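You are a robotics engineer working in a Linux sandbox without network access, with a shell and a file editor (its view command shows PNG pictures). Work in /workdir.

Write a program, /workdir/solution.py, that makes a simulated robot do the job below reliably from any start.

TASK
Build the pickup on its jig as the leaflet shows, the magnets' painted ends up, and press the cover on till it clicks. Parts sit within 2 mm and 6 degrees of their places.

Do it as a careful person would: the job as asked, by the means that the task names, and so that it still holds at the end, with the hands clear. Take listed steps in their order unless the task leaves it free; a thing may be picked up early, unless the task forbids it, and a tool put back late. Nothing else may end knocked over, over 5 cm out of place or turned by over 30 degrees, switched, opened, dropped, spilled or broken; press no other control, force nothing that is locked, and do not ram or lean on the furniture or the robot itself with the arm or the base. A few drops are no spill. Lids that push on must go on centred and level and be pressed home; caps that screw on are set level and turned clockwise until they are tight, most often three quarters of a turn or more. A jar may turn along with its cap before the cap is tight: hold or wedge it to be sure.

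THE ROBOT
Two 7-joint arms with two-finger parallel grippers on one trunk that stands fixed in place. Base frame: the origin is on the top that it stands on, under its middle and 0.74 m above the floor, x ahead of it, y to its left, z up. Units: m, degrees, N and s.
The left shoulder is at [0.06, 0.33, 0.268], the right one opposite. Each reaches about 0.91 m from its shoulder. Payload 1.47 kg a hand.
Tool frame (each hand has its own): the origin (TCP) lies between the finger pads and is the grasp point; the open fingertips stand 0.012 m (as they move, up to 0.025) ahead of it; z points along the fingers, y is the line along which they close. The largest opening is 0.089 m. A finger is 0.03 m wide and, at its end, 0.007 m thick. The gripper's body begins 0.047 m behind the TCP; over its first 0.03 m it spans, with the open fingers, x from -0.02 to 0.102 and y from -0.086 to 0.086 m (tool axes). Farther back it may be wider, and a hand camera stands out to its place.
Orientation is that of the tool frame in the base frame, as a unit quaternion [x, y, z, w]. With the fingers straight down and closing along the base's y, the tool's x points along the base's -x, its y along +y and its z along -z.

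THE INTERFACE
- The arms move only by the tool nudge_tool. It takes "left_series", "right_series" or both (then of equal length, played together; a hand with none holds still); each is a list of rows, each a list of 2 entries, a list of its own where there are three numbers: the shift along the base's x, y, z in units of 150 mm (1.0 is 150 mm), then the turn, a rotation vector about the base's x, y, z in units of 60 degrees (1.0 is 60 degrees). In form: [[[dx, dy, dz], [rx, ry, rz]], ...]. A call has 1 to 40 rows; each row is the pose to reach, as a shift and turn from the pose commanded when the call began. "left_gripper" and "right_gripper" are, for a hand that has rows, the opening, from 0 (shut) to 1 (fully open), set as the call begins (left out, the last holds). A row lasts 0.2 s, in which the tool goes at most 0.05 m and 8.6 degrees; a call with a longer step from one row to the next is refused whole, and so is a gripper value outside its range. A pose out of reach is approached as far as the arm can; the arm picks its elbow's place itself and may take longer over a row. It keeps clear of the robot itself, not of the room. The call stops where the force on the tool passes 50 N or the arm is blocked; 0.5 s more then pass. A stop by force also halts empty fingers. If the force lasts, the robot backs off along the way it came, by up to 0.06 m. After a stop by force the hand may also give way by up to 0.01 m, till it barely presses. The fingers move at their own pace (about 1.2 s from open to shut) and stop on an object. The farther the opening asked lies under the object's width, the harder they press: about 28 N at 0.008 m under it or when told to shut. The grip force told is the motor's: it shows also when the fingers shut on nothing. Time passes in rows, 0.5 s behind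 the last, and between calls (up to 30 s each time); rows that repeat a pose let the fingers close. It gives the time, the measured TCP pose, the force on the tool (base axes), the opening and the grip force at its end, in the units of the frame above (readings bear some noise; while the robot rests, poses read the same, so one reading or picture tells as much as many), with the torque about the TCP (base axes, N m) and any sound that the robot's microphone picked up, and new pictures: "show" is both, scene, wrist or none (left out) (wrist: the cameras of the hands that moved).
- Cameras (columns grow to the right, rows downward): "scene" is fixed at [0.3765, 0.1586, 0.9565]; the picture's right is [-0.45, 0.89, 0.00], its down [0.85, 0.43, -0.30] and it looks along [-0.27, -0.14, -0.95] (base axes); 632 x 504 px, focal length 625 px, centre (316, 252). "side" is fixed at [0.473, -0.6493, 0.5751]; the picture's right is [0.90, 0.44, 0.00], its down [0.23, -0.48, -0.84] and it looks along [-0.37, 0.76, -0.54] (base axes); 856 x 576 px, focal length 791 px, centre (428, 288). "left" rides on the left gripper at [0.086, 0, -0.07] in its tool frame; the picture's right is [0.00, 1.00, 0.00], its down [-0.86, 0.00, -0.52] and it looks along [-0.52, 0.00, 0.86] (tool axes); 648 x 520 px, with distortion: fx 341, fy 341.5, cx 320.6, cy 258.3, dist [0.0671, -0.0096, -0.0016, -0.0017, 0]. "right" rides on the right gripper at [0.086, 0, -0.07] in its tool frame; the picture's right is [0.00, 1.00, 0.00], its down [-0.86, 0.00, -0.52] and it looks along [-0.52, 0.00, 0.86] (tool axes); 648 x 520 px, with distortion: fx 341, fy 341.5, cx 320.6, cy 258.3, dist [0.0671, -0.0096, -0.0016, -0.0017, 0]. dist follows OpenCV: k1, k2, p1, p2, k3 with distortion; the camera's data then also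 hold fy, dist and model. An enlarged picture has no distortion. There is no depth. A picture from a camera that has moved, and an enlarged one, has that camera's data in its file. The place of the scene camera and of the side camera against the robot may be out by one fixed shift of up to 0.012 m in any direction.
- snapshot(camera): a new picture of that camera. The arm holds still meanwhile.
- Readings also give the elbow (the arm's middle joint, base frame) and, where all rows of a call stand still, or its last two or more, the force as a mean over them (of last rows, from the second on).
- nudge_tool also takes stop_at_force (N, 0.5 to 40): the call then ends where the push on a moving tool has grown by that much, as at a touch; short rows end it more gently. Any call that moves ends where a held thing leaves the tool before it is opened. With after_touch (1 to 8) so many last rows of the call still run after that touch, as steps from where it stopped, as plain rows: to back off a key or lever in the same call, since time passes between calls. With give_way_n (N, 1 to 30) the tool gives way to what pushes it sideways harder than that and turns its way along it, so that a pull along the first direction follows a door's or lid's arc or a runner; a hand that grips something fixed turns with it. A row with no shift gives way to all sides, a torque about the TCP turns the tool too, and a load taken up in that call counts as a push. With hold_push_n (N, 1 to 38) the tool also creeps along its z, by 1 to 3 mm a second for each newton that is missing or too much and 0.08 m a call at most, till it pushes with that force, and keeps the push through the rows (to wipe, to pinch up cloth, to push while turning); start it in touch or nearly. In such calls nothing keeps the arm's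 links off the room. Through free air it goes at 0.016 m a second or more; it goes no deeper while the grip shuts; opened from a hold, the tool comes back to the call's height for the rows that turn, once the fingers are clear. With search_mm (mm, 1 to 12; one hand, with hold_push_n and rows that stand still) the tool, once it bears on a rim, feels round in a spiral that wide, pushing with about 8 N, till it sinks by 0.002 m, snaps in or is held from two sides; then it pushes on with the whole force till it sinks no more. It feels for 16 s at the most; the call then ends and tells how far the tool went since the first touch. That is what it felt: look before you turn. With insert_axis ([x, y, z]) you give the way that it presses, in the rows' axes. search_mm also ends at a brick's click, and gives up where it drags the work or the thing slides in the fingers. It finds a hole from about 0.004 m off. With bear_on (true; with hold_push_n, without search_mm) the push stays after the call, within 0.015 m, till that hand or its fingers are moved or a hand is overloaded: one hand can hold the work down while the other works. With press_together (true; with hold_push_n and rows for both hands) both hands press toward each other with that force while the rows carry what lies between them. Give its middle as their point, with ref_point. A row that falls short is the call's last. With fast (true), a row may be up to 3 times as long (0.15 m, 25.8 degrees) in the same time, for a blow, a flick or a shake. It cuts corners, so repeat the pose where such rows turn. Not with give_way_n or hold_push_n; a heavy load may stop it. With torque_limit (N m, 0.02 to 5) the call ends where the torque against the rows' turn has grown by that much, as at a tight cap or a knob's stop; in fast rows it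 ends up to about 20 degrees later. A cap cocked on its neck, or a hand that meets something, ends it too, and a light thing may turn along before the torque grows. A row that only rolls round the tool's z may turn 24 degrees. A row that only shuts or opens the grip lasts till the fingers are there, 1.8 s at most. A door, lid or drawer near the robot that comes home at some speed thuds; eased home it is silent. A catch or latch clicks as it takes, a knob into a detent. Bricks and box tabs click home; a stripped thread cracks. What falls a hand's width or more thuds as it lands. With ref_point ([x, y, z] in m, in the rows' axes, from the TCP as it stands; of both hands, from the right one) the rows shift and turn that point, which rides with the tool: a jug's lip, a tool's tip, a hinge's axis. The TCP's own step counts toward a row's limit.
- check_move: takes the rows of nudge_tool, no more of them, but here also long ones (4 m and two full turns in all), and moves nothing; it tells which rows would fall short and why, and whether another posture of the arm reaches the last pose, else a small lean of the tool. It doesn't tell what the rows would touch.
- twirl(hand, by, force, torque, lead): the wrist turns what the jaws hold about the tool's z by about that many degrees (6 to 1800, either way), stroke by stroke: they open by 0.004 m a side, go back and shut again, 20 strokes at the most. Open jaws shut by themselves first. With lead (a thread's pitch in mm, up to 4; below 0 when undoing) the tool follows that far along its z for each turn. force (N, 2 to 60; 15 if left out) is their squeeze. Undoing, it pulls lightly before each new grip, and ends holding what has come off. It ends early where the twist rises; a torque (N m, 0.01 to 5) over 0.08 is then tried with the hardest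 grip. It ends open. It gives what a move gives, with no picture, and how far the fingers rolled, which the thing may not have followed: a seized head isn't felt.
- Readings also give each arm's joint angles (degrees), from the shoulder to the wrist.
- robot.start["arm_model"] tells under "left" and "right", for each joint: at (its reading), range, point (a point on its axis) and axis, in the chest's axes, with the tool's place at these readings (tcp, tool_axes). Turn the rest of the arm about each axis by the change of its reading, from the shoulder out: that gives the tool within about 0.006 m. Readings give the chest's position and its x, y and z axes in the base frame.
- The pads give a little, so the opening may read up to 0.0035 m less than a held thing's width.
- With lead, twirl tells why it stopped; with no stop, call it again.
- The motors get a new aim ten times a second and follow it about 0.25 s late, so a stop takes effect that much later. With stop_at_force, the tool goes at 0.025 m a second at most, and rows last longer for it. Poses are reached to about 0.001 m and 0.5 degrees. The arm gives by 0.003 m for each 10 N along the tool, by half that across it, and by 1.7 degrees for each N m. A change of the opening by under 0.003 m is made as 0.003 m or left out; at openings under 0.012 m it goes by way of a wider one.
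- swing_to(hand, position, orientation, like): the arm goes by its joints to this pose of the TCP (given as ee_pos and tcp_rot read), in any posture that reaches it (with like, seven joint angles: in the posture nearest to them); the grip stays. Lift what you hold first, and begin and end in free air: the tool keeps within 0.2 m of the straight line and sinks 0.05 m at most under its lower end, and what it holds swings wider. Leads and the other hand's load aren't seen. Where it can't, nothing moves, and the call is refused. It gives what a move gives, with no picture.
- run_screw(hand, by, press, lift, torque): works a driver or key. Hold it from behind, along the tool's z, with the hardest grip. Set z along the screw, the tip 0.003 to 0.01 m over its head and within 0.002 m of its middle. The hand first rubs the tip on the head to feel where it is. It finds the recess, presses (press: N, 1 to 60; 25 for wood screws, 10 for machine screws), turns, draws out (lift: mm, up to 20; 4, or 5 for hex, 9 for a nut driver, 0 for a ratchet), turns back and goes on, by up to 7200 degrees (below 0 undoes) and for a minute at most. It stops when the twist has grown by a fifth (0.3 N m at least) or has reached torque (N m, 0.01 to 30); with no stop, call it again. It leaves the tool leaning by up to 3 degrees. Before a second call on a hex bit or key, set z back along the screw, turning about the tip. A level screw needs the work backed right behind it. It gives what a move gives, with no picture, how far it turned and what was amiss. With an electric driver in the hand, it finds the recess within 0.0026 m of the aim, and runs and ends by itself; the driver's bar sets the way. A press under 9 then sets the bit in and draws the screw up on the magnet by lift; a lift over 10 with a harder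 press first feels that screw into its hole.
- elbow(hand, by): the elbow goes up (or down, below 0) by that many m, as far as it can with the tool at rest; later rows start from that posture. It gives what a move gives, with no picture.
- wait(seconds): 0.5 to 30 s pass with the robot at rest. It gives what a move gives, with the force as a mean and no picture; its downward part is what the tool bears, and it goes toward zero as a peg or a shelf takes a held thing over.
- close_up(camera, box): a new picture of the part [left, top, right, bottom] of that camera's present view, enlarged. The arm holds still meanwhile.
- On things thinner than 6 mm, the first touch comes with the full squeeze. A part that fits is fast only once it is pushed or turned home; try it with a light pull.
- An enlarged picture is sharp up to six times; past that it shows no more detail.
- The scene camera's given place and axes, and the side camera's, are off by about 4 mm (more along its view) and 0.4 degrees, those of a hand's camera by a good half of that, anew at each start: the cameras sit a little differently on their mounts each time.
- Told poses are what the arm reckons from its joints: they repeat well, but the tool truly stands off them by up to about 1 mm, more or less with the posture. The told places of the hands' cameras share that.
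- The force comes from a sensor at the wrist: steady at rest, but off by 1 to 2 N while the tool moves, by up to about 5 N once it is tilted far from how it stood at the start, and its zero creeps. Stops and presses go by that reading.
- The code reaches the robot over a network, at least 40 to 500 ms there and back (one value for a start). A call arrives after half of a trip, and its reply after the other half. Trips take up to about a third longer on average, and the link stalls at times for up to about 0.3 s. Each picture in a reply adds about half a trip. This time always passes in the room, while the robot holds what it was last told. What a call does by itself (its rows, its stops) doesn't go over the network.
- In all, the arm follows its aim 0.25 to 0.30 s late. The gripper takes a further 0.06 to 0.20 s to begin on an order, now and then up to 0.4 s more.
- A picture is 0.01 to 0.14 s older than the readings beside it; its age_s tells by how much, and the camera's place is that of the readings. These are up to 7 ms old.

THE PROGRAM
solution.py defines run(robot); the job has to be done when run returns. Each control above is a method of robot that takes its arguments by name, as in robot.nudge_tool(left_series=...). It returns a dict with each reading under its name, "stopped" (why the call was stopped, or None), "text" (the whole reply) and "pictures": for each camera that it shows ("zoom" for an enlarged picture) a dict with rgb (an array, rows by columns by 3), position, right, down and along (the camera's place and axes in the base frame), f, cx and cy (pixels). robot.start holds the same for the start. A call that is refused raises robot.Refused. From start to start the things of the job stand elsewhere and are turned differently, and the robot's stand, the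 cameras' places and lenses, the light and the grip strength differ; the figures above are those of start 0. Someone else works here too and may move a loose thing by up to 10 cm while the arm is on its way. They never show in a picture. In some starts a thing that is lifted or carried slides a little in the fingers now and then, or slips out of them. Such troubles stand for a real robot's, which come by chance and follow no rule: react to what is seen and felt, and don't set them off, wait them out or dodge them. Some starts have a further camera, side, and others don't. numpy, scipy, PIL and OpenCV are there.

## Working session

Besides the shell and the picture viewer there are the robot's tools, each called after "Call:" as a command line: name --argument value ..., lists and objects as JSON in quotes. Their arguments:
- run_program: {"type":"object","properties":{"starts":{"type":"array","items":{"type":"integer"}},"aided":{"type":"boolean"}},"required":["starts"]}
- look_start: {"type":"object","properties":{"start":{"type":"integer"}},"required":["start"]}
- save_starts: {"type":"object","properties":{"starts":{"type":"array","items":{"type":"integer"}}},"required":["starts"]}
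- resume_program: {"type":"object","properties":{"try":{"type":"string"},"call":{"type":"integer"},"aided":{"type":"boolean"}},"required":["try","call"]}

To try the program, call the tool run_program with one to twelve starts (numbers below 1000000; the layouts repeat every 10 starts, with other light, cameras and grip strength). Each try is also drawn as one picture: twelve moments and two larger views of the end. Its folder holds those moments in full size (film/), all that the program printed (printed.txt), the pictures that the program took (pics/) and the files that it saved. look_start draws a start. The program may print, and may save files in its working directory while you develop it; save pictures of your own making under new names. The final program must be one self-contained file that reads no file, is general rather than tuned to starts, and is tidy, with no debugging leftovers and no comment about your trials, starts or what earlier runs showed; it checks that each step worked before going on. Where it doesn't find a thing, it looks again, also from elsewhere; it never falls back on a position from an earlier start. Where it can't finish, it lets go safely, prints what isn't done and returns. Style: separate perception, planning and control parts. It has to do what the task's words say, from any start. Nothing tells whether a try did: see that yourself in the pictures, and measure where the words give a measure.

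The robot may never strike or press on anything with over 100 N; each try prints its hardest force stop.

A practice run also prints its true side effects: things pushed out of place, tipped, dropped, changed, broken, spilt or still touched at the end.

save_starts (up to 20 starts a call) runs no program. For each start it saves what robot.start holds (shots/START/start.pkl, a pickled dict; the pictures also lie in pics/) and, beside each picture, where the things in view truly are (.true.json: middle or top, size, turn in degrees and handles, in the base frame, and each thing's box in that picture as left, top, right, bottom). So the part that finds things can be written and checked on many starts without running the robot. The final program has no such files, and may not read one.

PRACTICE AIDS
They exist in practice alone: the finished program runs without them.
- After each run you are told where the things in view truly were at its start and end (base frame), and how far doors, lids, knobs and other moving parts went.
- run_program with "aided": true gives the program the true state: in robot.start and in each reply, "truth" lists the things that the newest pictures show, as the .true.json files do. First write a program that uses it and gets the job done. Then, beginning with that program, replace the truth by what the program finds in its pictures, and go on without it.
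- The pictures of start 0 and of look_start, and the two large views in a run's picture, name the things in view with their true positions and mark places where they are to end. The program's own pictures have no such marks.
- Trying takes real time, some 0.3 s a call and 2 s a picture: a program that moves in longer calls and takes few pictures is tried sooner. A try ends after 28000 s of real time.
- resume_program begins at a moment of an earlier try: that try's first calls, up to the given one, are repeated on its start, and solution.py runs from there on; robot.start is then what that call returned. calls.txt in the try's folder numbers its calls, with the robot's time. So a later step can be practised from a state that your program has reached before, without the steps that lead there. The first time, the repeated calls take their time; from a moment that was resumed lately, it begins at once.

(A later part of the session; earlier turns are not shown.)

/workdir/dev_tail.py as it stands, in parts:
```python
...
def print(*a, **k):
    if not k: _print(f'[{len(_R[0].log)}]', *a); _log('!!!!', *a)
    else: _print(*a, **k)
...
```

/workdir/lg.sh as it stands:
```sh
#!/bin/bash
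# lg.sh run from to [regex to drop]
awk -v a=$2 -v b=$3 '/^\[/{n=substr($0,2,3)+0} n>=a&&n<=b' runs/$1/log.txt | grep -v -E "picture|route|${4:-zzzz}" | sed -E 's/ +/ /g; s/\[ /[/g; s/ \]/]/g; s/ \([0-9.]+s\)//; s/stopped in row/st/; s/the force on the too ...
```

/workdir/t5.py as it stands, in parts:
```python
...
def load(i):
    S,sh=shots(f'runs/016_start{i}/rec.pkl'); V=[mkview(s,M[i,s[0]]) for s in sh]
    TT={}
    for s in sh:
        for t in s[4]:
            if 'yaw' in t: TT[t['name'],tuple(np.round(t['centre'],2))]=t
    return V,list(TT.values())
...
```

```bash
cd /workdir && cat src/f_control.py && sed -n 1,215p src/g_job.py
```

```text
# ======================================================================================
# Control: the arms and their cameras
# ======================================================================================

class Hands:
    """The two arms, driven by poses. Keeps the latest readings and the poses last commanded."""

    FULL_OPENING = 88.9

    def __init__(self, robot):
        self.robot, self.readings = robot, dict(robot.start)
        self.aims = {hand: self.tool(hand) for hand in HANDS}
        self.clicks = 0

    def call(self, control, **arguments):
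        try:
            reply = getattr(self.robot, control)(**arguments)
        except self.robot.Refused as refusal:
            raise Refusal(f"the robot refused a move: {refusal}") from refusal
        self.readings.update(reply)
        self.clicks += any(line.startswith("heard") and ("snap" in line or "click" in line) for line in reply["text"].splitlines())
        return reply

    def tool(self, hand):
        R = Rotation.from_quat(self.readings[hand + "_tcp_rot"]).as_matrix()
        return rigid(1000 * np.array(self.readings[hand + "_ee_pos"]), R)

    def posture(self, hand):
        return np.array(self.readings[hand + "_joint angles"], float)

    def postures(self):
        return {hand: self.posture(hand) for hand in HANDS}

    def opening(self, hand):
        return 1000 * self.readings[hand + "_grip_width"]

    def nudge(self, hand, pose, step, opening=None, **feel):
        """Plays the rows of a straight move to a pose; feel holds nudge_tool's arguments for touching and pushing."""
        way = gap(self.aims[hand], pose)
        count = int(np.ceil(max(np.linalg.norm(way[:3]) / step, np.linalg.norm(way[3:]) / 6, 1)))
        rows = np.linspace(0, way / np.repeat([150, 60], 3), min(count, 40) + 1)[1:]
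        arguments = {hand + "_series": rows.reshape(-1, 2, 3).tolist()}
        if opening is not None:
            arguments[hand + "_gripper"] = min(opening / self.FULL_OPENING, 1.0)
        reply = self.call("nudge_tool", **arguments, **feel)
        arrived = not reply["stopped"] and np.linalg.norm(gap(pose, self.tool(hand))[:3]) < 3
        self.aims[hand] = pose if arrived else self.tool(hand)
        return reply

    def move(self, hand, pose, opening=None, step=25.0):
        """Moves straight through free air."""
        for _ in range(2):
            reply = self.nudge(hand, pose, step, opening)
            if reply["stopped"]:
                raise Trouble(reply["stopped"])
            if self.aims[hand] is pose:
                return
        raise Trouble(f"the {hand} hand fell short of its pose")

    def set_opening(self, hand, opening):
        self.nudge(hand, self.aims[hand], 1.0, opening)

    def feel_towards(self, hand, pose, force):
        """Moves slowly to a pose, or till the push has grown by a force."""
        start = self.aims[hand]
        reply = self.nudge(hand, pose, 2.0, stop_at_force=force)
        if "row's line" in (reply["stopped"] or ""):
            way = unit(gap(start, pose)[:3])
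            self.aims[hand] = shifted(start, way * (gap(start, self.tool(hand))[:3] @ way))
        return reply

    def feel_for_hole(self, hand, force, width):
        """Presses down and feels round in a spiral till the held thing sinks in."""
        self.nudge(hand, self.aims[hand], 1.0, hold_push_n=force, search_mm=width, insert_axis=[0, 0, -1])
        self.aims[hand] = self.tool(hand)

    def line_up(self, hand, pose, shifts, point=np.eye(4)):
        """Nears a pose by way of some shifts from it, trimming off how far a point of the tool stays beside its way.

        Gives the pose to command in order to reach the one wanted.
        """
        aim = pose @ point
        for shift in shifts:
            self.move(hand, shifted(aim, shift) @ inverse(point), step=12.0)
            error = gap(self.tool(hand) @ point, shifted(pose @ point, shift))
            error[:3] -= unit(shift) * (unit(shift) @ error[:3])
            trim = twist(0.7 * error)
            aim = rigid(aim[:3, 3] + trim[:3, 3], trim[:3, :3] @ aim[:3, :3])
        return aim @ inverse(point)

    def swing(self, hand, pose, posture):
        """Goes by the joints to a pose."""
        reply = self.call("swing_to", hand=hand, position=(pose[:3, 3] / 1000).tolist(), like=posture.tolist(),
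                          orientation=Rotation.from_matrix(pose[:3, :3]).as_quat().tolist())
        self.aims[hand] = self.tool(hand) if reply["stopped"] else pose
        if reply["stopped"]:
            raise Trouble(reply["stopped"])


class Eyes:
    """The cameras on the hands."""

    def __init__(self, hands):
        self.hands = hands
        self.lenses = hands.robot.start["pictures"]
        self.mounts = {hand: inverse(hands.tool(hand)) @ camera_pose(self.lenses[hand]) for hand in HANDS}
        self.trued = set()

    def box(self, hand, points):
        """The part of a hand camera's picture that frames some points."""
        lens = self.lenses[hand]
        size = np.array(lens["rgb"].shape[1::-1])
        p = carried(inverse(self.hands.tool(hand) @ self.mounts[hand]), points)
        pixels = np.clip([lens["cx"], lens["cy"]] + lens["f"] * p[:, :2] / np.maximum(p[:, 2:], 1), 0, size)
        half = size / 2 * max((np.ptp(pixels, axis=0) / size).max(), 1 / 6)
        middle = np.clip((pixels.min(0) + pixels.max(0)) / 2, half, size - half)
        return [int(round(v)) for v in np.r_[middle - half, middle + half]]

    def view(self, hand, points):
        """An enlarged view of some points."""
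        picture = self.hands.call("close_up", camera=hand, box=self.box(hand, points))["pictures"]["zoom"]
        tool = self.hands.tool(hand)
        fingers = Thing(finger_shape(self.hands.opening(hand)), tool)
        return View(picture, tool @ self.mounts[hand], fingers.solids + TRUNK)

    def view_round(self, hand, centre, radius):
        return self.view(hand, centre + np.c_[circle(radius), np.zeros(16)])

    def true_up(self, hand):
        """Measures, once, how a camera sits on its empty hand."""
        if hand not in self.trued:
            self.hands.set_opening(hand, 40)
            tool = self.hands.tool(hand)
            view = self.view(hand, carried(tool, [(18, -42, 28), (18, 42, 28), (-16, -42, -12), (-16, 42, -12)]))
            view.blinds = []
            mount = true_mount(view, tool, self.hands.opening(hand))
            if mount is not None:
                self.mounts[hand] = mount
                self.trued.add(hand)


# ======================================================================================
# The job
# ======================================================================================

@dataclass
class Hold:
    """A part in a hand."""
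    pick: Option
    grip: np.ndarray  # the part's pose in the tool frame
    failures: int = 0


class Job:
    STATIONS = [(180, y, 480) for y in (-260, 0, 260, -500, 500)] + [(-100, y, 480) for y in (-150, 150)]
    STATIONS += [(x, y, 330) for x in (100, 280) for y in (-330, -110, 110, 330)]
    ATTEMPTS = 10

    def __init__(self, robot):
        self.hands, self.planner, self.bench = Hands(robot), Planner(robot.start), Bench()
        self.eyes = Eyes(self.hands)
        self.behind = UNSEEN_ROWS
        self.hold = None
        self.astray = False  # whether a part has got away since the table was looked over
        self.setting = None  # where a hand went to set the present part in, as long as it may be there

    def run(self):
        try:
            for hand in HANDS:
                tool = self.hands.tool(hand)
                self.hands.move(hand, raised(tool, max(380 - tool[2, 3], 0)))
            for step in STEPS:
                self.build(step)
        except (Trouble, Impasse) as trouble:
            print(f"Stopped: {trouble}. Not done: {', '.join(step.name for step in STEPS if step not in self.bench.built)}.")
        for tidy in [self.set_aside] + [lambda hand=hand: self.park(hand) for hand in HANDS]:
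            try:
                tidy()
            except Trouble as trouble:
                print(f"While clearing away: {trouble}")

    def build(self, step):
        """Takes a step's part, sets it in and sees it home, going on from wherever a trouble leaves things."""
        clicks = self.hands.clicks
        for _ in range(self.ATTEMPTS):
            try:
                if self.hold and self.hold.failures >= 2:
                    self.set_aside()
                if not self.hold and not self.setting:
                    self.pick(step)
                if self.hold:
                    self.place(step)
                self.see_home(step, clicks)
            except Trouble as trouble:
                print(f"{step.name}: {trouble}")
                if self.hold and self.still_holds():
                    self.hold.failures += 1
                elif self.hold:
                    self.hold, self.astray = None, True
            else:
                self.bench.built.append(step)
                self.planner.shunned, self.setting = [], None
                return
        raise Impasse(f"gave up on the {step.name}")

    # ---------------------------------------------------------------------- getting about

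    def room(self, *without):
        return self.bench.solids(*without) + self.behind + OUT_OF_BOUNDS

    def ranked(self, options, *without):
        return self.planner.ranked(options, self.hands.postures(), self.room(*without))

    def rise(self, hand):
        hover = hovering(self.hands.aims[hand])
        if hover[2, 3] > self.hands.aims[hand][2, 3] + 3:
            self.hands.move(hand, hover)

    def swing_round(self, hand, goal):
        """Takes an arm to a posture, by another way if the robot refuses one."""
        hands = self.hands
        self.rise(hand)
        for berth in (1.0, 1.0, 1.6, 0.5, 2.4, 1.0, 1.6, 0.5):
            route = self.planner.route(hand, hands.posture(hand), goal, hands.opening(hand), self.room(),
                                       hands.posture(other_hand(hand)), berth)
            if route and all(self.swing(hand, posture) for posture in route):
                return
        raise Trouble(f"no clear way for the {hand} arm")

    def swing(self, hand, posture):
        """One leg of a route; tells whether the arm came to the posture."""
        try:
            self.hands.swing(hand, self.planner.arms[hand].tool(posture), posture)
        except Refusal:
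            self.planner.refused[hand].append((self.hands.posture(hand) + posture) / 2)
            return False
        return np.abs(self.hands.posture(hand) - posture).max() < 20

    def park(self, hand):
        if np.abs(self.hands.posture(hand) - PARKED).max() > 20:
            self.swing_round(hand, PARKED)

    def is_at(self, option):
        """Whether a short straight move takes the hand to an option's pose."""
        posture, way = self.hands.posture(option.hand), gap(self.hands.tool(option.hand), option.hover)
        return np.abs(posture - option.posture).max() < 25 and np.linalg.norm(way[:2]) < 25 and np.linalg.norm(way[3:]) < 20

    def go_above(self, option):
        self.park(other_hand(option.hand))
        if not self.is_at(option):
            self.swing_round(option.hand, option.posture)
        if not (self.hold and self.hold.pick.hand == option.hand):
            self.eyes.true_up(option.hand)

    def hover(self, option, opening=None):
        self.go_above(option)
        self.rise(option.hand)
        self.hands.move(option.hand, option.hover, opening)

    # ---------------------------------------------------------------------- looking

    def look_down_at(self, x, y, length, width, distance=480):
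        centre = np.array([x, y, 0.0])
        for option in self.ranked(viewpoints(centre, distance, (0, 180), self.eyes.mounts)):
            self.go_above(option)
            return self.eyes.view(option.hand, centre + np.c_[rectangle(length, width), np.zeros(4)])
        return None

    def survey(self, *shapes):
        """Looks over the table; farther afield, and then from nearer by, as long as one of some shapes is missing."""
        bench, views = self.bench, []
        for count, (x, y, distance) in enumerate(self.STATIONS):
            views += filter(None, [self.look_down_at(x, y, 0.77 * distance, 0.96 * distance, distance)])
            if count < 2:
                continue
            for view in views:
                bench.search(FIXTURES, view)
            if bench.all(JIG) and self.behind is UNSEEN_ROWS:
                self.find_leaflet()
            for view in views:
                bench.search(PARTS, view)
            while views:
                bench.review(views.pop())
            if bench.knows(*shapes):
                self.astray = False
                return
        raise Impasse(f"the {next(shape.name for shape in shapes if not bench.knows(shape))} is nowhere to be seen")

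    def find_leaflet(self):
        jig = self.bench.one(JIG).pose
        view = self.look_down_at(*carried(jig, (0, 220, 0))[:2], 260, 600)
        leaflet = view and find_fixture(LEAFLET, view, heading(jig[:3, 0]))
        if leaflet and leaflet.support > 0.45:
            self.bench.swap([], [leaflet])
        self.behind = back_row(self.bench.one(JIG), self.bench.one(LEAFLET))

    # ---------------------------------------------------------------------- picking

    def placings(self, step, hand, grasp, grip, *without):
        seat = self.bench.seated(step).pose
        options = [Option(hand, raised(seat @ flat(0, 0, 0, turn), step.caught) @ inverse(grip), 0.0, grasp.jaws, UP * 22)
                   for turn in step.shape.turns]
        return self.ranked(options, *without)

    def takings(self, thing):
        return self.ranked([Option(hand, tool, g.cost, g.jaws, thing.way_out, thing, g)
                            for tool, g in thing.grasps() for hand in HANDS], thing)

    def plan_pick(self, step, things):
        """The cheapest way of taking one of some things and setting it in; failing that, of taking one at all."""
        best, placing_costs = None, {}
        for option in itertools.islice(heapq.merge(*map(self.takings, things), key=lambda option: option.cost), 150):
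            if best and option.cost > best.cost - 25:
                break
            key = option.hand, option.grasp
            if key not in placing_costs:
                placing = next(self.placings(step, *key, inverse(option.grasp.tool), option.thing), None)
                placing_costs[key] = placing.cost if placing else DETOUR_COST
            if not best or option.cost + placing_costs[key] < best.cost:
                best = replace(option, cost=option.cost + placing_costs[key])
        return best

    def follow_up(self, option, thing):
        """The same option for its thing as newly seen, if that still serves."""
        if thing.lies != option.thing.lies:
            return None
        tool = min((tool for tool, g in thing.grasps() if g is option.grasp),
                   key=lambda tool: np.linalg.norm(gap(tool, option.tool)[3:]))
        again = replace(option, tool=tool, thing=thing, way_out=thing.way_out)
        return self.planner.confirmed(again, self.room(thing)) if self.is_at(again) else None

    def look_closer(self, things):
        for thing in things:
            for option in itertools.islice(self.ranked(viewpoints(thing.middle, 230, range(0, 360, 30), self.eyes.mounts)), 1):
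                self.go_above(option)
                self.bench.review(self.eyes.view_round(option.hand, thing.middle, 100))

    def make_room(self, step):
        """Slides the rack a little away from a part that is too near it to be taken."""
        self.astray = True
        rack, shift = self.bench.room_for(step)
        option = rack and next(self.takings(rack), None)
        if not option:
            raise Trouble("no way of taking it")
        self.hover(option, option.jaws[1])
        self.seize(option)
        try:
            self.hands.move(option.hand, shifted(self.hands.aims[option.hand], shift), step=3.0)
        finally:
            self.bench.swap([], [replace(rack, pose=self.hands.tool(option.hand) @ self.hold.grip)])
            self.let_go()

    def approach(self, step):
        """Brings a hand close over a step's part, looking ever more closely; gives the grasp to take."""
```

```bash
cd /workdir && sed -n 216,430p src/g_job.py; cat dev_tail.py
```

```text
        bench, eyes, shape = self.bench, self.eyes, step.shape
        for _ in range(5):
            if self.astray or not bench.knows(JIG, shape):
                self.survey(JIG, shape)
            option = self.plan_pick(step, bench.candidates(step))
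            if not option or option.cost > DETOUR_COST:
                self.look_closer(bench.candidates(step))
                option = self.plan_pick(step, bench.candidates(step)) or self.plan_pick(step, bench.all(shape))
            if not option:
                self.make_room(step)
                continue
            self.planner.shunned.append(option)
            self.hover(option, option.jaws[1])
            wide = eyes.view_round(option.hand, option.thing.middle, 100)
            bench.review(wide)
            thing = bench.nearest(shape, option.thing.middle, 20)
            option = thing and self.follow_up(option, thing)
            if option:
                self.hands.move(option.hand, option.close)
                measured = bench.measure(thing, [eyes.view_round(option.hand, thing.middle, 52), wide])
                bench.swap([thing], [measured] if measured else [])
                option = measured and self.follow_up(option, measured)
            if option:
                return option
            self.planner.shunned.pop()
        raise Trouble("it could not be made out well enough to take it")

    def pick(self, step):
        option = self.approach(step)
        self.seize(option)
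        self.hands.move(option.hand, option.close, step=8.0)

    def seize(self, option):
        """Brings the open fingers down round a thing and closes them."""
        hands, hand = self.hands, option.hand
        aim = hands.line_up(hand, option.tool, [0.85 * option.way_out])
        hands.feel_towards(hand, raised(aim, -option.grasp.sink), 4)
        if gap(option.tool, hands.tool(hand))[:3] @ unit(option.way_out) > 2:
            raise Trouble("the fingers met something on their way down")
        self.hold = Hold(option, inverse(option.grasp.tool))
        hands.set_opening(hand, 0)
        if not self.still_holds():
            width = hands.opening(hand)
            self.let_go()
            raise Trouble(f"the fingers closed to {width:.1f} mm")
        self.hold.grip[[0, 2], 3] += carried(inverse(hands.tool(hand)), option.tool[:3, 3])[[0, 2]]
        self.bench.swap([option.thing], [])

    def still_holds(self):
        width = self.hold.pick.grasp.width
        return abs(self.hands.opening(self.hold.pick.hand) - width) < max(1.2, 0.03 * width)

    def let_go(self):
        """Opens the fingers and draws them out upwards."""
        pick, self.hold = self.hold.pick, None
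        self.hands.set_opening(pick.hand, pick.jaws[1])
        self.hands.move(pick.hand, raised(self.hands.aims[pick.hand], 24), step=10.0)

    def set_aside(self):
        """Sets a held part down, if it can where it is easier to take."""
        if not self.hold:
            return
        pick, grip = self.hold.pick, self.hold.grip
        options = [Option(pick.hand, raised(pose, 1) @ inverse(grip), cost, pick.jaws, UP * 22, Thing(pick.thing.shape, pose))
                   for pose, cost in self.planner.resting_places(pick.thing, self.room())]
        option = next(self.ranked(options), pick)
        self.hover(option)
        self.hands.feel_towards(pick.hand, raised(self.hands.line_up(pick.hand, option.tool, [option.way_out]), -5), 4)
        self.bench.swap([], [option.thing])
        self.setting = None
        self.let_go()

    # ---------------------------------------------------------------------- placing

    def view_assembly(self, hand, step, surely=True):
        """Looks at the assembly; gives the view and the jig's pose in it."""
        bench = self.bench
        part = Thing(step.shape, self.hands.tool(hand) @ self.hold.grip) if self.hold else bench.seated(step)
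        base = bench.seated(STEPS[1]) if step.shape in MAGNETS and surely else bench.one(JIG)
        view = self.eyes.view(hand, np.vstack([base.corners, part.corners]))
        pose = bench.sight_assembly(view, self.hold and part, surely)
        if pose is None:
            raise Trouble("the jig is not where it was")
        return view, pose

    def seating(self, step, seat):
        """The tool pose that puts the held part on a seat with the least turn."""
        tool = self.hands.tool(self.hold.pick.hand)
        return min((seat @ flat(0, 0, 0, turn) @ inverse(self.hold.grip) for turn in step.shape.turns),
                   key=lambda pose: np.linalg.norm(gap(tool, pose)[3:]))

    def sight_held(self, step):
        """Measures the assembly and the held part in one picture; gives the tool pose that seats the part."""
        hand = self.hold.pick.hand
        (view, jig_pose), tool = self.view_assembly(hand, step), self.hands.tool(hand)
        held = find_held(step.shape, tool, self.hold.grip, view)
        if held.support < 0.4 or not self.still_holds():
            raise Trouble("it can't be made out between the fingers")
        self.hold.grip = inverse(tool) @ held.pose
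        seat = jig_pose @ step.seat
        if step.shape in MAGNETS:
            seat = slid(seat, carried(seat, UP * step.mouth), view.eye, step.seat[2, 3] + step.mouth)
        return self.seating(step, seat)

    def aim(self, step):
        """Holds the part just over the assembly till the pictures agree on where it has to go."""
        goal = self.seating(step, self.bench.seated(step).pose)
        clear = max(thing.corners[:, 2].max() for thing in [self.bench.one(JIG)] + self.bench.assembly()) + 7
        for _ in range(3):
            self.hands.move(self.hold.pick.hand, raised(goal, clear - step.seat[2, 3]))
            goal, before = self.sight_held(step), goal
            way = gap(before, goal)
            if np.linalg.norm(way[:3]) < 2.5 and np.linalg.norm(way[3:]) < 2:
                break
        return goal

    def place(self, step):
        hand = self.hold.pick.hand
        if not self.bench.knows(JIG):
            self.survey(JIG)
        option = next(self.placings(step, hand, self.hold.pick.grasp, self.hold.grip), None)
        if not option:
            self.set_aside()
            raise Trouble("it had to be set down for another grasp")
        self.planner.shunned.append(option)
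        self.hover(option)
        self.setting = option
        self.view_assembly(hand, step, surely=False)
        for search in (False, True, True):
            lift = self.insert(step, self.aim(step), search)
            if not self.still_holds():
                raise Trouble("it left the fingers")
            if lift < step.caught + 1:
                self.planner.shunned.pop()
                return self.let_go()
            self.hands.move(hand, raised(self.hands.aims[hand], 6))
        raise Trouble(f"it stays {lift:.1f} mm above its seat")

    def insert(self, step, goal, search):
        """Lowers the held part on to its pins or into its hole by touch; gives the lift at which it stays."""
        hands, hand = self.hands, self.hold.pick.hand
        aim = hands.line_up(hand, goal, [UP * (step.mouth + 6), UP * (step.mouth + 4)], self.hold.grip)
        hands.feel_towards(hand, raised(aim, step.aim), 8 if step.shape is COVER else 4)
        lift = gap(goal, hands.tool(hand))[2]
        if lift < step.caught + 1:
            return lift
        if search or lift < step.mouth - 2:
            hands.feel_for_hole(hand, 6, 3)
            if step.shape in MAGNETS:
                return gap(goal, hands.tool(hand))[2]
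            way = gap(self.sight_held(step), hands.tool(hand))
            return way[2] if np.linalg.norm(way[:2]) < 4 and np.linalg.norm(way[3:]) < 4 else step.mouth
        if step.shape in MAGNETS:
            # It stands on the bobbin's top, which tells how far it sticks out of the fingers.
            tool = hands.tool(hand)
            pose, eye = tool @ self.hold.grip, (tool @ self.eyes.mounts[hand])[:3, 3]
            self.hold.grip = inverse(tool) @ slid(pose, pose[:3, 3], eye, pose[2, 3] + step.mouth - lift)
        return lift

    def views_of_seat(self, step):
        """Yields views of a step's seat: from where the hand let go, from higher up, and from other sides."""
        if self.is_at(self.setting):
            yield self.view_assembly(self.setting.hand, step)
            self.hover(self.setting, 40)
            yield self.view_assembly(self.setting.hand, step, surely=False)
        for yaws in (range(0, 180, 30), range(180, 360, 30)):
            for option in itertools.islice(self.ranked(viewpoints(self.bench.seated(step).middle, 200, yaws, self.eyes.mounts)), 1):
                self.hover(option, 40)
                yield self.view_assembly(option.hand, step, surely=False)

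    def see_home(self, step, clicks):
        """Sees that a part that was let go sits in its place, and presses on it where that is needed."""
        if not self.bench.knows(JIG):
            self.survey(JIG)
        lifts = (self.bench.lift_of(step, *sighting) for sighting in self.views_of_seat(step))
        lift = next((lift for lift in lifts if lift is not None and -2.5 < lift < step.caught + 2), np.inf)
        if step.shape is COVER and np.isfinite(lift):
            lift = self.press(step, (26, 32, 38), lambda: self.hands.clicks > clicks)
        elif 2.5 < lift < np.inf:
            lift = self.press(step, (6,))
        if abs(lift) > 2.5:
            self.setting, self.astray = None, True
            raise Trouble("it is not in its place")

    def press(self, step, forces, done=lambda: False):
        """Presses a part down with the fingertips, ever harder till it is done; gives the lift at which it stays."""
        hands, seat = self.hands, raised(self.bench.seated(step).pose, 1)
        option = next(self.ranked([Option(hand, seat @ touch.tool, touch.cost, (touch.width, touch.width), UP * 22)
                                   for touch in touches(step.shape) for hand in HANDS]), None)
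        if not option:
            raise Impasse(f"no hand can press on the {step.name}")
        hand = option.hand
        self.planner.shunned.append(option)
        self.go_above(option)
        hands.move(hand, option.close, option.jaws[0])
        aim = hands.line_up(hand, option.tool, [UP * 20, UP * 18])
        for force in forces:
            hands.feel_towards(hand, raised(aim, -8 - force / 2), force)
            lift = gap(option.tool, hands.tool(hand))[2] + 1
            hands.move(hand, raised(aim, lift + 4), step=10.0)
            if done():
                break
        hands.move(hand, raised(aim, 24), step=10.0)
        return lift


def run(robot):
    Job(robot).run()


import pickle as _pickle, time as _time, traceback as _tb, functools as _ft
np.set_printoptions(precision=1, suppress=True, linewidth=200)
_LOG = open('log.txt', 'w'); _R = [None]; _SNAP = []
def _log(*a):
    r = _R[0]; print(f'[{len(r.log):3d} {r.t:5.0f}]', *a, file=_LOG, flush=True)
class _Rec:
    def __init__(s, robot):
        s.r, s.start, s.Refused, s.log, s.t0, s.t, s.truth = robot, robot.start, robot.Refused, [], _time.time(), 0, {}
    def __getattr__(s, name):
        def f(**kw):
            try: r = getattr(s.r, name)(**kw)
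            except s.r.Refused as e:
                s.log.append((name, kw, 'Refused: ' + str(e))); _log('   REFUSED', name, str(e)[:200]); raise
            s.log.append((name, kw, r)); s.t = r.get('t', s.t)
            if name == 'close_up':
                s.truth = r.get('truth', []); _log('   picture', kw['camera'])
            else:
                h = kw.get('hand') or ('left' if 'left_series' in kw else 'right')
                extra = [l for l in r['text'].split('\n') if not l.startswith(('left_', 'right_', 'chest', 't:', 'left joints', 'right joints'))]
                q = np.array(r[h + '_joint angles'])
                _log('  ', name[:5], h[0], np.array(r[h + '_ee_pos']) * 1e3, 'w', round(r[h + '_grip_width'] * 1e3, 1), 'F', np.array(r[h + '_force']), q.round().astype(int),
                     ('dq %.0f' % np.abs(q - kw['like']).max()) if 'like' in kw else '', *[f'{k}={v}' for k, v in kw.items() if k in ('stop_at_force', 'search_mm')], ' | '.join(extra)[:170])
            return r
        return f
_NAME = {PLATE: 'copper base plate', BOBBIN: 'wound bobbin', COVER: 'pickup cover', JIG: 'pickup jig', RACK: 'magnet rack', BOARD: 'pickup parts board', RED_MAGNET: 'red-tipped pole magnet', BLUE_MAGNET: 'blue-tipped pole magnet', LEAFLET: 'pickup leaflet'}
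def _s(t):
    if isinstance(t, Thing):
        s = f'<{t.shape.name[:6]} {t.pose[:3, 3]} y{heading(t.pose[:3, 0]):.0f} t{t.tilt:.1f} s{t.support:.2f}/{t.sight:.2f}'
        c = t.middle if t.shape not in (PLATE, BOBBIN) else t.middle - 4 * t.pose[:3, 1]
        cand = [x for x in _R[0].truth if x['name'] == _NAME.get(t.shape) and 'centre' in x]
        if cand and t.shape is not LEAFLET:
            x = min(cand, key=lambda x: np.linalg.norm(np.array(x['centre']) * 1e3 - c)); e = c - np.array(x['centre']) * 1e3
            if np.linalg.norm(e) < 30: s += f" err{e} tt{x.get('tilt')}"
        return s + '>'
    if isinstance(t, Option):
        return f'<opt {t.hand} c{t.cost:.0f} {t.tool[:3, 3]} lean{angle_between(t.tool[:3, 2], -UP):.0f} yaw{heading(t.tool[:3, 0]):.0f} g{t.grasp.cost if t.grasp else 0:.0f} {None if t.posture is None else t.posture.round().astype(int)}>'
    if isinstance(t, Step): return t.name
    if isinstance(t, list): return '[' + ' '.join(_s(x) for x in t) + ']'
    if isinstance(t, np.ndarray): return str(t[:3, 3] if t.shape == (4, 4) else t)
    return str(t)
def _wrap(owner, name, show=lambda a, r: _s(r)):
    f = owner[name] if isinstance(owner, dict) else getattr(owner, name)
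    def g(*a, **k):
        t0 = _time.process_time(); r = f(*a, **k); _log(name, show(a, r), f'({_time.process_time() - t0:.1f}s)'); return r
    owner.__setitem__(name, g) if isinstance(owner, dict) else setattr(owner, name, g)
def _snap(tag, view, things): _SNAP.append((len(_R[0].log), tag, view.pose, [(t.shape.name, t.pose) for t in things if t]))
def _things(a, r): _snap('review', a[1], a[0].things); return '\n      '.join([''] + [_s(t) for t in a[0].things if a[1].frames(t.middle)])
_wrap(Bench, 'review', _things)
_wrap(Bench, 'measure', lambda a, r: (_snap('measure', a[2][0], [r]), _s(r))[1])
_wrap(Bench, 'sight_assembly', lambda a, r: (_snap('jig', a[1], [a[0].one(JIG)] + a[0].assembly()), f'{_s(r)} {_s(a[0].one(JIG))}')[1])
_wrap(Bench, 'lift_of')
_wrap(globals(), 'find_held', lambda a, r: (_snap('held', a[3], [r]), f'{_s(r)} moved {gap(a[2], inverse(a[1]) @ r.pose)}')[1])
_wrap(globals(), 'true_mount', lambda a, r: None if r is None else gap(inverse(a[1]) @ a[0].pose, r))
_wrap(Job, 'plan_pick'); _wrap(Job, 'follow_up'); _wrap(Job, 'press'); _wrap(Job, 'insert', lambda a, r: f'search={a[3]} lift {r:.1f}'); _wrap(Job, 'set_aside'); _wrap(Job, 'make_room'); _wrap(Job, 'look_closer'); _wrap(Job, 'find_leaflet', lambda a, r: _s(a[0].bench.all(LEAFLET)))
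_wrap(Planner, 'route', lambda a, r: r and len(r)); _wrap(Planner, 'explore', lambda a, r: r and len(r))
_wrap(Job, 'build', lambda a, r: '=========== done ' + a[1].name)
_print = print
def print(*a, **k):
    if not k: _print(f'[{len(_R[0].log)}]', *a); _log('!!!!', *a)
    else: _print(*a, **k)
_run = run
def run(robot):
    rec = _R[0] = _Rec(robot)
    try: _run(rec)
    except Exception: print(_tb.format_exc())
    print('real', round(_time.time() - rec.t0), 'cpu', round(_time.process_time()), 'sim', rec.t)
    _pickle.dump((robot.start, rec.log), open('rec.pkl', 'wb')); _pickle.dump(_SNAP, open('snap.pkl', 'wb'))
```

```bash
cd /workdir && cat src/c_see3.py
```

```text
# ======================================================================================
# Perception: what is known to be on the table
# ======================================================================================

class Bench:
    """The things that stand or lie about, and the steps that are built on the jig."""

    def __init__(self):
        self.things, self.built = [], []

    def all(self, *shapes):
        return [thing for thing in self.things if thing.shape in shapes]

    def one(self, shape):
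        return best_of(self.all(shape))

    def knows(self, *shapes):
        return all(any(thing.support > 0 for thing in self.all(shape)) for shape in shapes)

    def swap(self, old, new):
        self.things = [thing for thing in self.things if thing not in old] + new

    def seated(self, step):
        return Thing(step.shape, self.one(JIG).pose @ step.seat)

    def assembly(self):
        return [self.seated(step) for step in self.built] if self.all(JIG) else []

    def solids(self, *without):
        return solids_of(thing for thing in self.things + self.assembly() if thing not in without)

    def ground(self):
        """The things on which a loose part may rest."""
        return self.all(*FIXTURES) + [part for part in self.assembly() if part.shape not in MAGNETS]

    def solids_near(self, thing):
        return [solid for solid in self.solids(thing) if solid.distance(thing.middle) < 80]

    def wanted(self):
        """The shapes of the parts that are still to be built, one for each."""
        return [step.shape for step in STEPS if step not in self.built]

    def locate(self, shape, view):
        """Looks all over a view for a fixture or a larger part. The jig keeps its front once that is known."""
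        if shape in PARTS:
            return find_part(shape, view)
        return find_fixture(shape, view, heading(self.one(JIG).pose[:3, 0]) if shape is JIG and self.built else None)

    def is_real(self, thing, view):
        """Whether a thing shows well in a view, the right way up, and is no picture on the leaflet."""
        printed = any(solid.hides(view.at_height(thing.middle, 0)[None], view.eye)[0] for solid in solids_of(self.all(LEAFLET)))
        return thing.support > thing.shape.proof and thing.merit > 0.58 and not thing.lies and not printed

    def search(self, shapes, view):
        """Looks for the fixtures, or for those of the larger parts that are still to be built."""
        for shape in shapes:
            found = self.locate(shape, view) if shape in FIXTURES or shape in self.wanted() else None
            if found and self.is_real(found, view):
                self.swap(self.all(shape), [best_of(self.all(shape) + [found])])

    def review(self, view):
        """Brings the things that a view shows up to date."""
        for thing in self.all(*FIXTURES) + self.all(*PARTS):
            if view.frames(thing.corners).mean() > 0.3:
                found = refit(thing, view, self.solids_near(thing), 0.0 if thing.shape in FIXTURES else None)
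                if found.support < thing.shape.proof + 0.05:
                    found = best_of([found, self.locate(thing.shape, view)])
                if self.is_real(found, view):
                    self.swap([thing], [grounded(found, view, self.ground())])
        found = [find_magnet(shape, spot, [view], self.ground()) for shape in MAGNETS for spot in self.spots(shape, view)]
        found = [magnet for magnet in found if magnet and magnet.support > 0.3]
        stale = [magnet for magnet in self.all(*MAGNETS) if self.should_show(magnet, view)
                 or any(np.linalg.norm(magnet.cap - new.cap) < 10 for new in found if new.shape is magnet.shape)]
        self.swap(stale, found)

    def spots(self, shape, view):
        """The dots of a magnet's paint in a view, but for those that are printed or belong to the pickup."""
        blinds = solids_of(self.all(LEAFLET) + [part for part in self.assembly() if part.shape in MAGNETS])
        return [spot for spot in cap_spots(shape, view)
                if not any(solid.hides(view.at_height(spot, 0)[None], view.eye, 3.0)[0] for solid in blinds)]

    def should_show(self, magnet, view):
        around = magnet.cap + np.c_[circle(12, corners=8), np.zeros(8)]
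        return view.shows(around, self.solids_near(magnet)).all()

    def measure(self, thing, views):
        """A thing as a close view and some wider ones show it; None if they don't."""
        if thing.shape in MAGNETS:
            spots = [spot for spot in self.spots(thing.shape, views[0])
                     if np.linalg.norm(views[0].at_height(spot, thing.cap[2]) - thing.cap) < 8]
            found = best_of(filter(None, (find_magnet(thing.shape, spot, views, self.ground()) for spot in spots)))
        else:
            found = fit(thing, views, LOOSE, 2.0)
        return found if found and found.support > 0.45 else None

    def candidates(self, step):
        """The things that may serve for a step. One that was left on the jig goes first, as it is in the way."""
        things, base = self.all(step.shape), self.one(JIG).solids[0]
        return [thing for thing in things if base.distance((*thing.middle[:2], 0)) <= 0] or things

    def room_for(self, step):
        """The rack and a free shift that takes it away from a step's part right beside it, or (None, None)."""
        for rack, part in itertools.product(self.all(RACK), self.candidates(step)):
            beside = [thing for thing in self.things if rack.solids[0].distance((*thing.middle[:2], 0)) > 0]
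            shift = -20 * np.sign(carried(inverse(rack.pose), part.middle)[1]) * rack.pose[:3, 1]
            moved = rack.solids[0].placed(rigid(shift))
            if (part in beside and rack.solids[0].distance(part.corners).min() < 12
                    and all(moved.distance(thing.corners).min() > 2 for thing in beside)):
                return rack, shift
        return None, None

    def nearest(self, shape, point, within):
        near = [thing for thing in self.all(shape) if np.linalg.norm(thing.middle - point) < within]
        return min(near, key=lambda thing: np.linalg.norm(thing.middle - point), default=None)

    def sight_assembly(self, view, held, surely):
        """The jig's pose as a near view shows it, with that view's own errors; None if the jig is not there.

        held: the next part, unless it is set in; surely: whether the jig is known well enough to be only trimmed.
        """
        jig, others = self.one(JIG), held.solids if held else []
        whole = Thing(assembly_shape(len(self.built), 0 if held else 1), jig.pose)
        found = fit(whole, [view], (1.5, 1.5, 1.5, 0.1, 0.1, 0.5), 1.5, others)
        if found.sight > 0.15 and (found.support < 0.6 or not surely):
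            found = max(found, refit(whole, view, others, 0.0), key=lambda thing: thing.support + 0.03 * (thing is found))
        if found.sight > 0.15 and found.support < 0.55:
            anew = refit(replace(whole, pose=find_fixture(JIG, view, heading(jig.pose[:3, 0])).pose), view, others, 0.0)
            found = max(found, anew, key=lambda thing: thing.support + 0.1 * (thing is found))
        if found.support < 0.4:
            self.swap([jig], [replace(jig, support=jig.support * (found.sight < 0.3))])
            return jig.pose if self.knows(JIG) else None
        pose = self.by_bobbin(found.pose, view, others) if self.wanted()[0] in MAGNETS else found.pose
        top = carried(pose, UP * PIN_TOP)
        x, y, _ = view.at_height(top, PIN_TOP)
        self.swap([jig], [Thing(JIG, flat(x, y, 0, heading(pose[:3, 0])), found.support, found.sight)])
        return pose

    def by_bobbin(self, jig_pose, view, others):
        """The jig's pose, trimmed to suit the bobbin, which has some play on its pins."""
        magnets = solids_of(Thing(step.shape, jig_pose @ step.seat) for step in self.built if step.shape in MAGNETS)
        bobbin = fit(Thing(BOBBIN, jig_pose @ STEPS[1].seat), [view], (0.5, 0.5, 0.5, 0.1, 0.1, 0.5), 1.0, others + magnets)
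        return bobbin.pose @ inverse(STEPS[1].seat) if bobbin.support > 0.6 else jig_pose

    def lift_of(self, step, view, jig_pose):
        """How far a part stands above its seat; None if the view doesn't show it there."""
        seat = jig_pose @ step.seat
        others = solids_of(Thing(built.shape, jig_pose @ built.seat) for built in self.built
                           if step.shape is not COVER or built.shape in MAGNETS)
        found = max((fit(Thing(step.shape, raised(seat, lift)), [view], (0.3, 0.3, 3, 2, 2, 0.5), 1.2, others)
                     for lift in np.arange(0, step.caught + 2, 2.0)), key=lambda part: part.support)
        return float(gap(seat, found.pose)[2]) if found.support > 0.5 else None
```

```bash
cd /workdir && ls runs | tail -20; ls shots/0 shots/0/pics; python3 - <<'E'
import json,glob
for s in range(10):
    d={}
    for f in sorted(glob.glob(f'shots/{s}/pics/*.true.json')):
        j=json.load(open(f))
        items=j if isinstance(j,list) else j.get('things',j.get('truth'))
        for t in items:
            if 'magnet' in t['name'] and 'rack' not in t['name']: continue
            p=t.get('centre') or t.get('top') or t.get('middle')
            d[t['name']]=([round(1000*x) for x in p], [round(1000*x) for x in t.get('size',[])], t.get('turn'), t.get('yaw'))
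    print(s, '; '.join(f"{k.replace('pickup ','')} {v[0]} {v[1][2:]} {v[2] if v[2] is not None else v[3]}" for k,v in d.items() if not any(w in k for w in ('bobbin','cover','plate'))))
E
```

```text
021_start7
022_start0
022_start1
022_start14
022_start2
022_start3
022_start5
022_start6
022_start8
023_start12
023_start2
023_start4
024_start0
024_start2
024_start3
024_start4
024_start5
024_start6
024_start7
024_start9
shots/0:
pics
start.pkl

shots/0/pics:
000_left.json
000_left.png
000_left.true.json
000_right.json
000_right.png
000_right.true.json
000_scene.json
000_scene.png
000_scene.true.json
000_side.json
000_side.png
000_side.true.json
0 parts board [125, -178, 9] [17] 92.0; jig [133, -30, 19] [38] 90.0; magnet rack [123, 180, 9] [17] 90.0
1 leaflet [477, -176, 133] [265] -76.0; red plug [259, -800, 6] [48] 86.0; red patch lead [240, -717, 3] [] None; blue plug [341, -800, 6] [48] 87.0; blue patch lead [321, -716, 3] [] None
2 leaflet [501, -13, 133] [265] -95.0; magnet rack [177, -180, 9] [17] -90.0; parts board [187, 197, 9] [17] -90.0; yellow patch lead [403, -516, 3] [] None; blue patch lead [321, -516, 3] [] None; jig [167, 30, 19] [38] -90.0; red patch lead [239, -517, 3] [] None
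3 leaflet [502, -35, 133] [265] -84.0; red plug [259, -700, 6] [48] 86.0; blue plug [341, -700, 6] [48] 87.0; red patch lead [239, -617, 3] [] None; blue patch lead [321, -616, 3] [] None
4 leaflet [483, 55, 133] [265] -94.0; magnet rack [177, -180, 9] [17] -90.0; parts board [171, 177, 9] [17] -92.0; jig [167, 30, 19] [38] -90.0; blue patch lead [321, -516, 3] [] None
5 leaflet [462, -66, 133] [265] -83.0; red plug [259, -750, 6] [48] 86.0; red patch lead [239, -667, 3] [] None; blue plug [341, -750, 6] [48] 87.0; blue patch lead [321, -666, 3] [] None
6 leaflet [504, 52, 133] [265] -77.0; jig [167, 30, 19] [38] -90.0; parts board [177, 189, 9] [17] -100.0; magnet rack [177, -180, 9] [17] -90.0; yellow patch lead [403, -516, 3] [] None; blue patch lead [321, -516, 3] [] None
7 leaflet [499, -31, 133] [265] -76.0; magnet rack [186, -252, 9] [17] -111.0; jig [167, -20, 19] [38] -90.0; parts board [169, 158, 9] [17] -79.0; yellow patch lead [403, -566, 3] [] None; blue patch lead [321, -566, 3] [] None
8 leaflet [496, -121, 133] [265] -79.0; parts board [169, 21, 9] [17] -94.0; red plug [259, -800, 6] [48] 86.0; red patch lead [239, -717, 3] [] None; jig [167, -170, 19] [38] -90.0; blue plug [301, -800, 6] [48] 125.0
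9 leaflet [505, -114, 133] [265] -80.0; yellow patch lead [403, -616, 3] [] None; blue patch lead [321, -616, 3] [] None; red patch lead [239, -617, 3] [] None; yellow plug [423, -700, 6] [48] 65.0; blue plug [341, -700, 6] [48] 87.0
```

```bash
cd /workdir && ./lg.sh 024_start0 0 30 "^ <|review" | head -50; cat why.py
```

```text
[1 2] nudge l [417.5 199.4 380.3] w 88.9 F [-0.1 -0.1 0.2] [39 -19 -15 110 -5 88 -155] 
[2 4] nudge r [434.6 -157. 380.6] w 88.9 F [0.4 0.1 0.] [83 -19 -47 104 -14 89 -143] 
[3 6] swing l [265.5 64.9 656.9] w 88.9 F [-0.3 0.1 -0.4] [62 -24 -6 75 -2 99 -78] dq 2 
[4 8] swing l [59.3 196.1 840.6] w 88.9 F [-0.4 0. -0.3] [88 -30 0 40 2 110 -1] dq 2 
[5 10] swing r [242. -259.4 389.] w 88.9 F [0.2 0.4 0.1] [51 -44 -20 122 -4 112 -144] dq 1 
[6 12] nudge r [242.4 -260.1 388.8] w 40.3 F [0. 0.1 -0.3] [51 -43 -20 122 -5 112 -144] 
[7 12] true_mount [1.4 -0.8 -0.5 0.2 -0.1 -0.]
[9 14] swing r [243.3 2. 388.2] w 40.3 F [0. -0.3 -0.1] [60 -10 -6 101 12 99 -126] dq 2 
[11 17] swing r [145.1 -4.8 649.3] w 40.3 F [0.3 0. -0.5] [72 -20 -2 71 7 104 -63] dq 3 
[12 19] swing r [59.7 -196.3 841.3] w 40.3 F [0.5 0.4 -0.7] [88 -30 -1 40 3 110 -1] dq 3 
[13 21] swing l [75.7 213.5 626.] w 88.9 F [-0.4 0. 0.2] [101 -52 -2 88 -6 118 53] dq 5 
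[14 23] swing l [116.8 259.6 387.3] w 88.9 F [-0.2 0.1 0.2] [118 -74 -1 136 -19 125 107] dq 8 
[15 25] nudge l [116.4 259.3 387.7] w 39.6 F [-0.2 0.2 0.1] [118 -74 -1 135 -19 125 107] 
[16 25] true_mount [2.4 0.4 -3. -0.4 -0.1 0.1]
[18 32] swing l [77.3 209.3 629.2] w 39.6 F [-0.2 -0.1 -0.2] [101 -52 -1 88 -8 117 51] dq 3 
[19 34] swing l [60. 195.8 840.7] w 39.6 F [-0.5 -0.3 -0.2] [88 -30 -1 40 2 110 -1] dq 2 
[20 36] swing r [66.9 -25.3 614.7] w 40.3 F [0.1 0.1 0.2] [66 -28 6 82 18 106 -64] dq 0 
[21 38] swing r [93.9 -31.3 349.3] w 40.3 F [0.5 0.2 -0.2] [42 -26 13 124 33 102 -126] dq 1 
[22 38] find_leaflet []
 <rack [121.3 179.5 0.] y90 t0.2 s0.98/1.00 err[-1.7 -0.5 -0.5] tt0>
 <red ma [163.7 170.7 0.] y90 t0.0 s1.00/1.00 err[-1.3 -0.3 0.] tt0>
 <red ma [164.6 227.7 -0.] y90 t0.0 s0.91/1.00 err[-1.4 -0.3 -0.] tt0>
 <blue m [121.7 215.5 10.] y90 t0.0 s0.94/0.72 err[-1.3 -0.5 -0.5] tt0>
 <blue m [73.3 135.1 -0.] y90 t0.0 s1.00/1.00 err[-1.6 -0.9 -0.5] tt0>
 <blue m [91.7 197.4 -0.] y90 t0.0 s0.92/0.93 err[-1.3 -0.6 -0.5] tt0>
 <jig [133.5 -32.1 0.] y90 t0.1 s0.80/1.00 err[0.5 -2.1 -1.] tt0>
 <board [126. -180.9 0.] y92 t0.2 s0.80/0.78 err[1. -2.9 -4.5] tt0>
 <rack [123.1 177.8 0.] y90 t0.1 s0.99/0.80 err[0.1 -2.2 -0.5] tt0>
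 <base p [184.9 -176.9 20.5] y92 t1.4 s1.00/1.00 err[1. -1.8 3.3] tt0>
 <cover [26.4 -142.3 7.8] y103 t25.3 s0.98/1.00 err[0.4 -2.3 1.1] tt25>
 <red ma [166.2 225.7 -0.] y90 t0.0 s1.00/1.00 err[0.2 -2.3 -0.] tt0>
 <red ma [165.4 168.9 -0.] y90 t0.0 s1.00/1.00 err[0.4 -2.1 -0.] tt0>
 <blue m [123.2 214. 10.] y90 t0.0 s0.96/0.72 err[0.2 -2. -0.5] tt0>
 <blue m [93.6 195.8 -0.] y90 t0.0 s0.96/0.89 err[0.6 -2.2 -0.5] tt0>
 <blue m [75.3 134. -0.] y90 t0.0 s1.00/1.00 err[0.3 -2. -0.5] tt0>
 <blue m [219.8 -37.9 0.] y90 t0.0 s0.99/1.00 err[0.8 -1.9 -0.5] tt0>
 <jig [133.5 -32.1 0.] y90 t0.1 s0.80/1.00 err[0.5 -2.1 -1.] tt0>
 <board [125.3 -179.5 -0.] y92 t0.1 s0.91/0.90 err[0.3 -1.5 -4.5] tt0>
 <bobbin [111.5 -240.1 7.6] y162 t0.1 s0.81/0.97 err[-0.3 -1.3 -1.9] tt0>
 <base p [184.1 -177.6 22.4] y92 t4.4 s1.00/1.00 err[0.1 -2.4 5.] tt0>
 <cover [26.1 -141.9 8.2] y103 t25.9 s0.99/1.00 err[0. -1.8 1.5] tt25>
 <blue m [219. -37.2 -0.] y90 t0.0 s1.00/1.00 err[-0. -1.2 -0.5] tt0>
[22 38] plan_pick <opt left c131 [189.5 -183.2 46.3] lean33 yaw90 g26 [-137 -75 -98 60 -61 122 -162]>
[23 63] swing r [62.6 -25.4 612.5] w 40.3 F [-0.1 0.2 -0.1] [65 -28 7 82 17 106 -63] dq 1 
[24 65] swing r [59.6 -196.4 841.2] w 40.3 F [0.1 0. -0.4] [88 -30 0 41 2 110 -1] dq 2 
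[24 65] explore 14
[25 71] swing l [331.5 219.5 750.3] w 39.6 F [-0.6 0.1 0.2] [62 -14 -22 39 -10 116 -22] dq 4 
[26 73] swing l [398.7 445.9 682.4] w 39.6 F [0.3 0.2 0.] [40 3 -43 36 -28 124 -42] dq 4 
[27 74] swing l [262. 579. 696.] w 39.6 F [0.3 0.3 0.4] [19 21 -68 33 -42 131 -63] dq 3 
[28 75] swing l [176.5 521.3 742.1] w 39.6 F [0.9 0.2 0.] [-1 38 -93 31 -57 138 -84] dq 2 
exec(open('sn.py').read().split("if __name__")[0])
class Dummy:
    class Refused(Exception): pass
def job_at(run,k,built):
    R=Run(run); r=Dummy(); r.start=R.S; J=Job(r); kk=max(x[0] for x in R.N if x[0]<=k and x[1]=='review'); J.bench.things=R.things(kk,'review'); J.bench.built=STEPS[:built]
    J.hands.readings.update(R.readings(k)); J.behind=back_row(J.bench.one(JIG),J.bench.one(LEAFLET)); return J
def why(J,thing,room=None):
    P=J.planner; room=room or J.room(thing)
    for tool,g in thing.grasps():
        tips,sp=carried(tool,finger_points(*g.jaws)),hand_spheres(g.jaws[1]); c=carried(tool,sp[:,:3]); gs=guard_spheres(g.jaws[1])
        ko=P.keep_off(carried(tool,gs[None,:,:3]),gs[:,3])[0]; fr=min([tips[:,2].min()]+[s.distance(tips).min() for s in room+TRUNK]); hr=min([(c[:,2]-sp[:,3]).min()]+[(s.distance(c)-sp[:,3]).min() for s in room+TRUNK])
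        row=[ko,fr,hr]; txt=''
        if ko>3 and fr>0.2 and hr>0:
            for h in HANDS:
                Q=P.arms[h].postures(tool,6.); cost=P.posture_costs(h,Q,g.jaws[1],room) if len(Q) else np.array([np.inf])
                ok=[q for q in Q[np.argsort(cost)[:np.isfinite(cost).sum()]][:8] if P.confirmed(Option(h,tool,0,g.jaws,thing.way_out,posture=q),room)]
                txt+=f' {h[0]}:{len(Q)}/{np.isfinite(cost).sum()}/{len(ok)} c{cost.min():.0f}'
        yield g,tool,row,txt
if __name__=='__main__':
    J=job_at(sys.argv[1],int(sys.argv[2]),int(sys.argv[3])); thing=J.bench.all(STEPS[int(sys.argv[3])].shape)[0]; print(thing.pose.round(2))
    L=sorted(why(J,thing),key=lambda x:-min(x[2][0]-3,5*(x[2][1]-0.2),x[2][2]))
    for g,tool,row,txt in L[:int(sys.argv[4])]: print(f'w{g.width} c{g.cost:.0f}',tool[:3,3].round(),'z',tool[:3,2].round(1),'x',tool[:3,0].round(1),np.round(row,1),txt)
```

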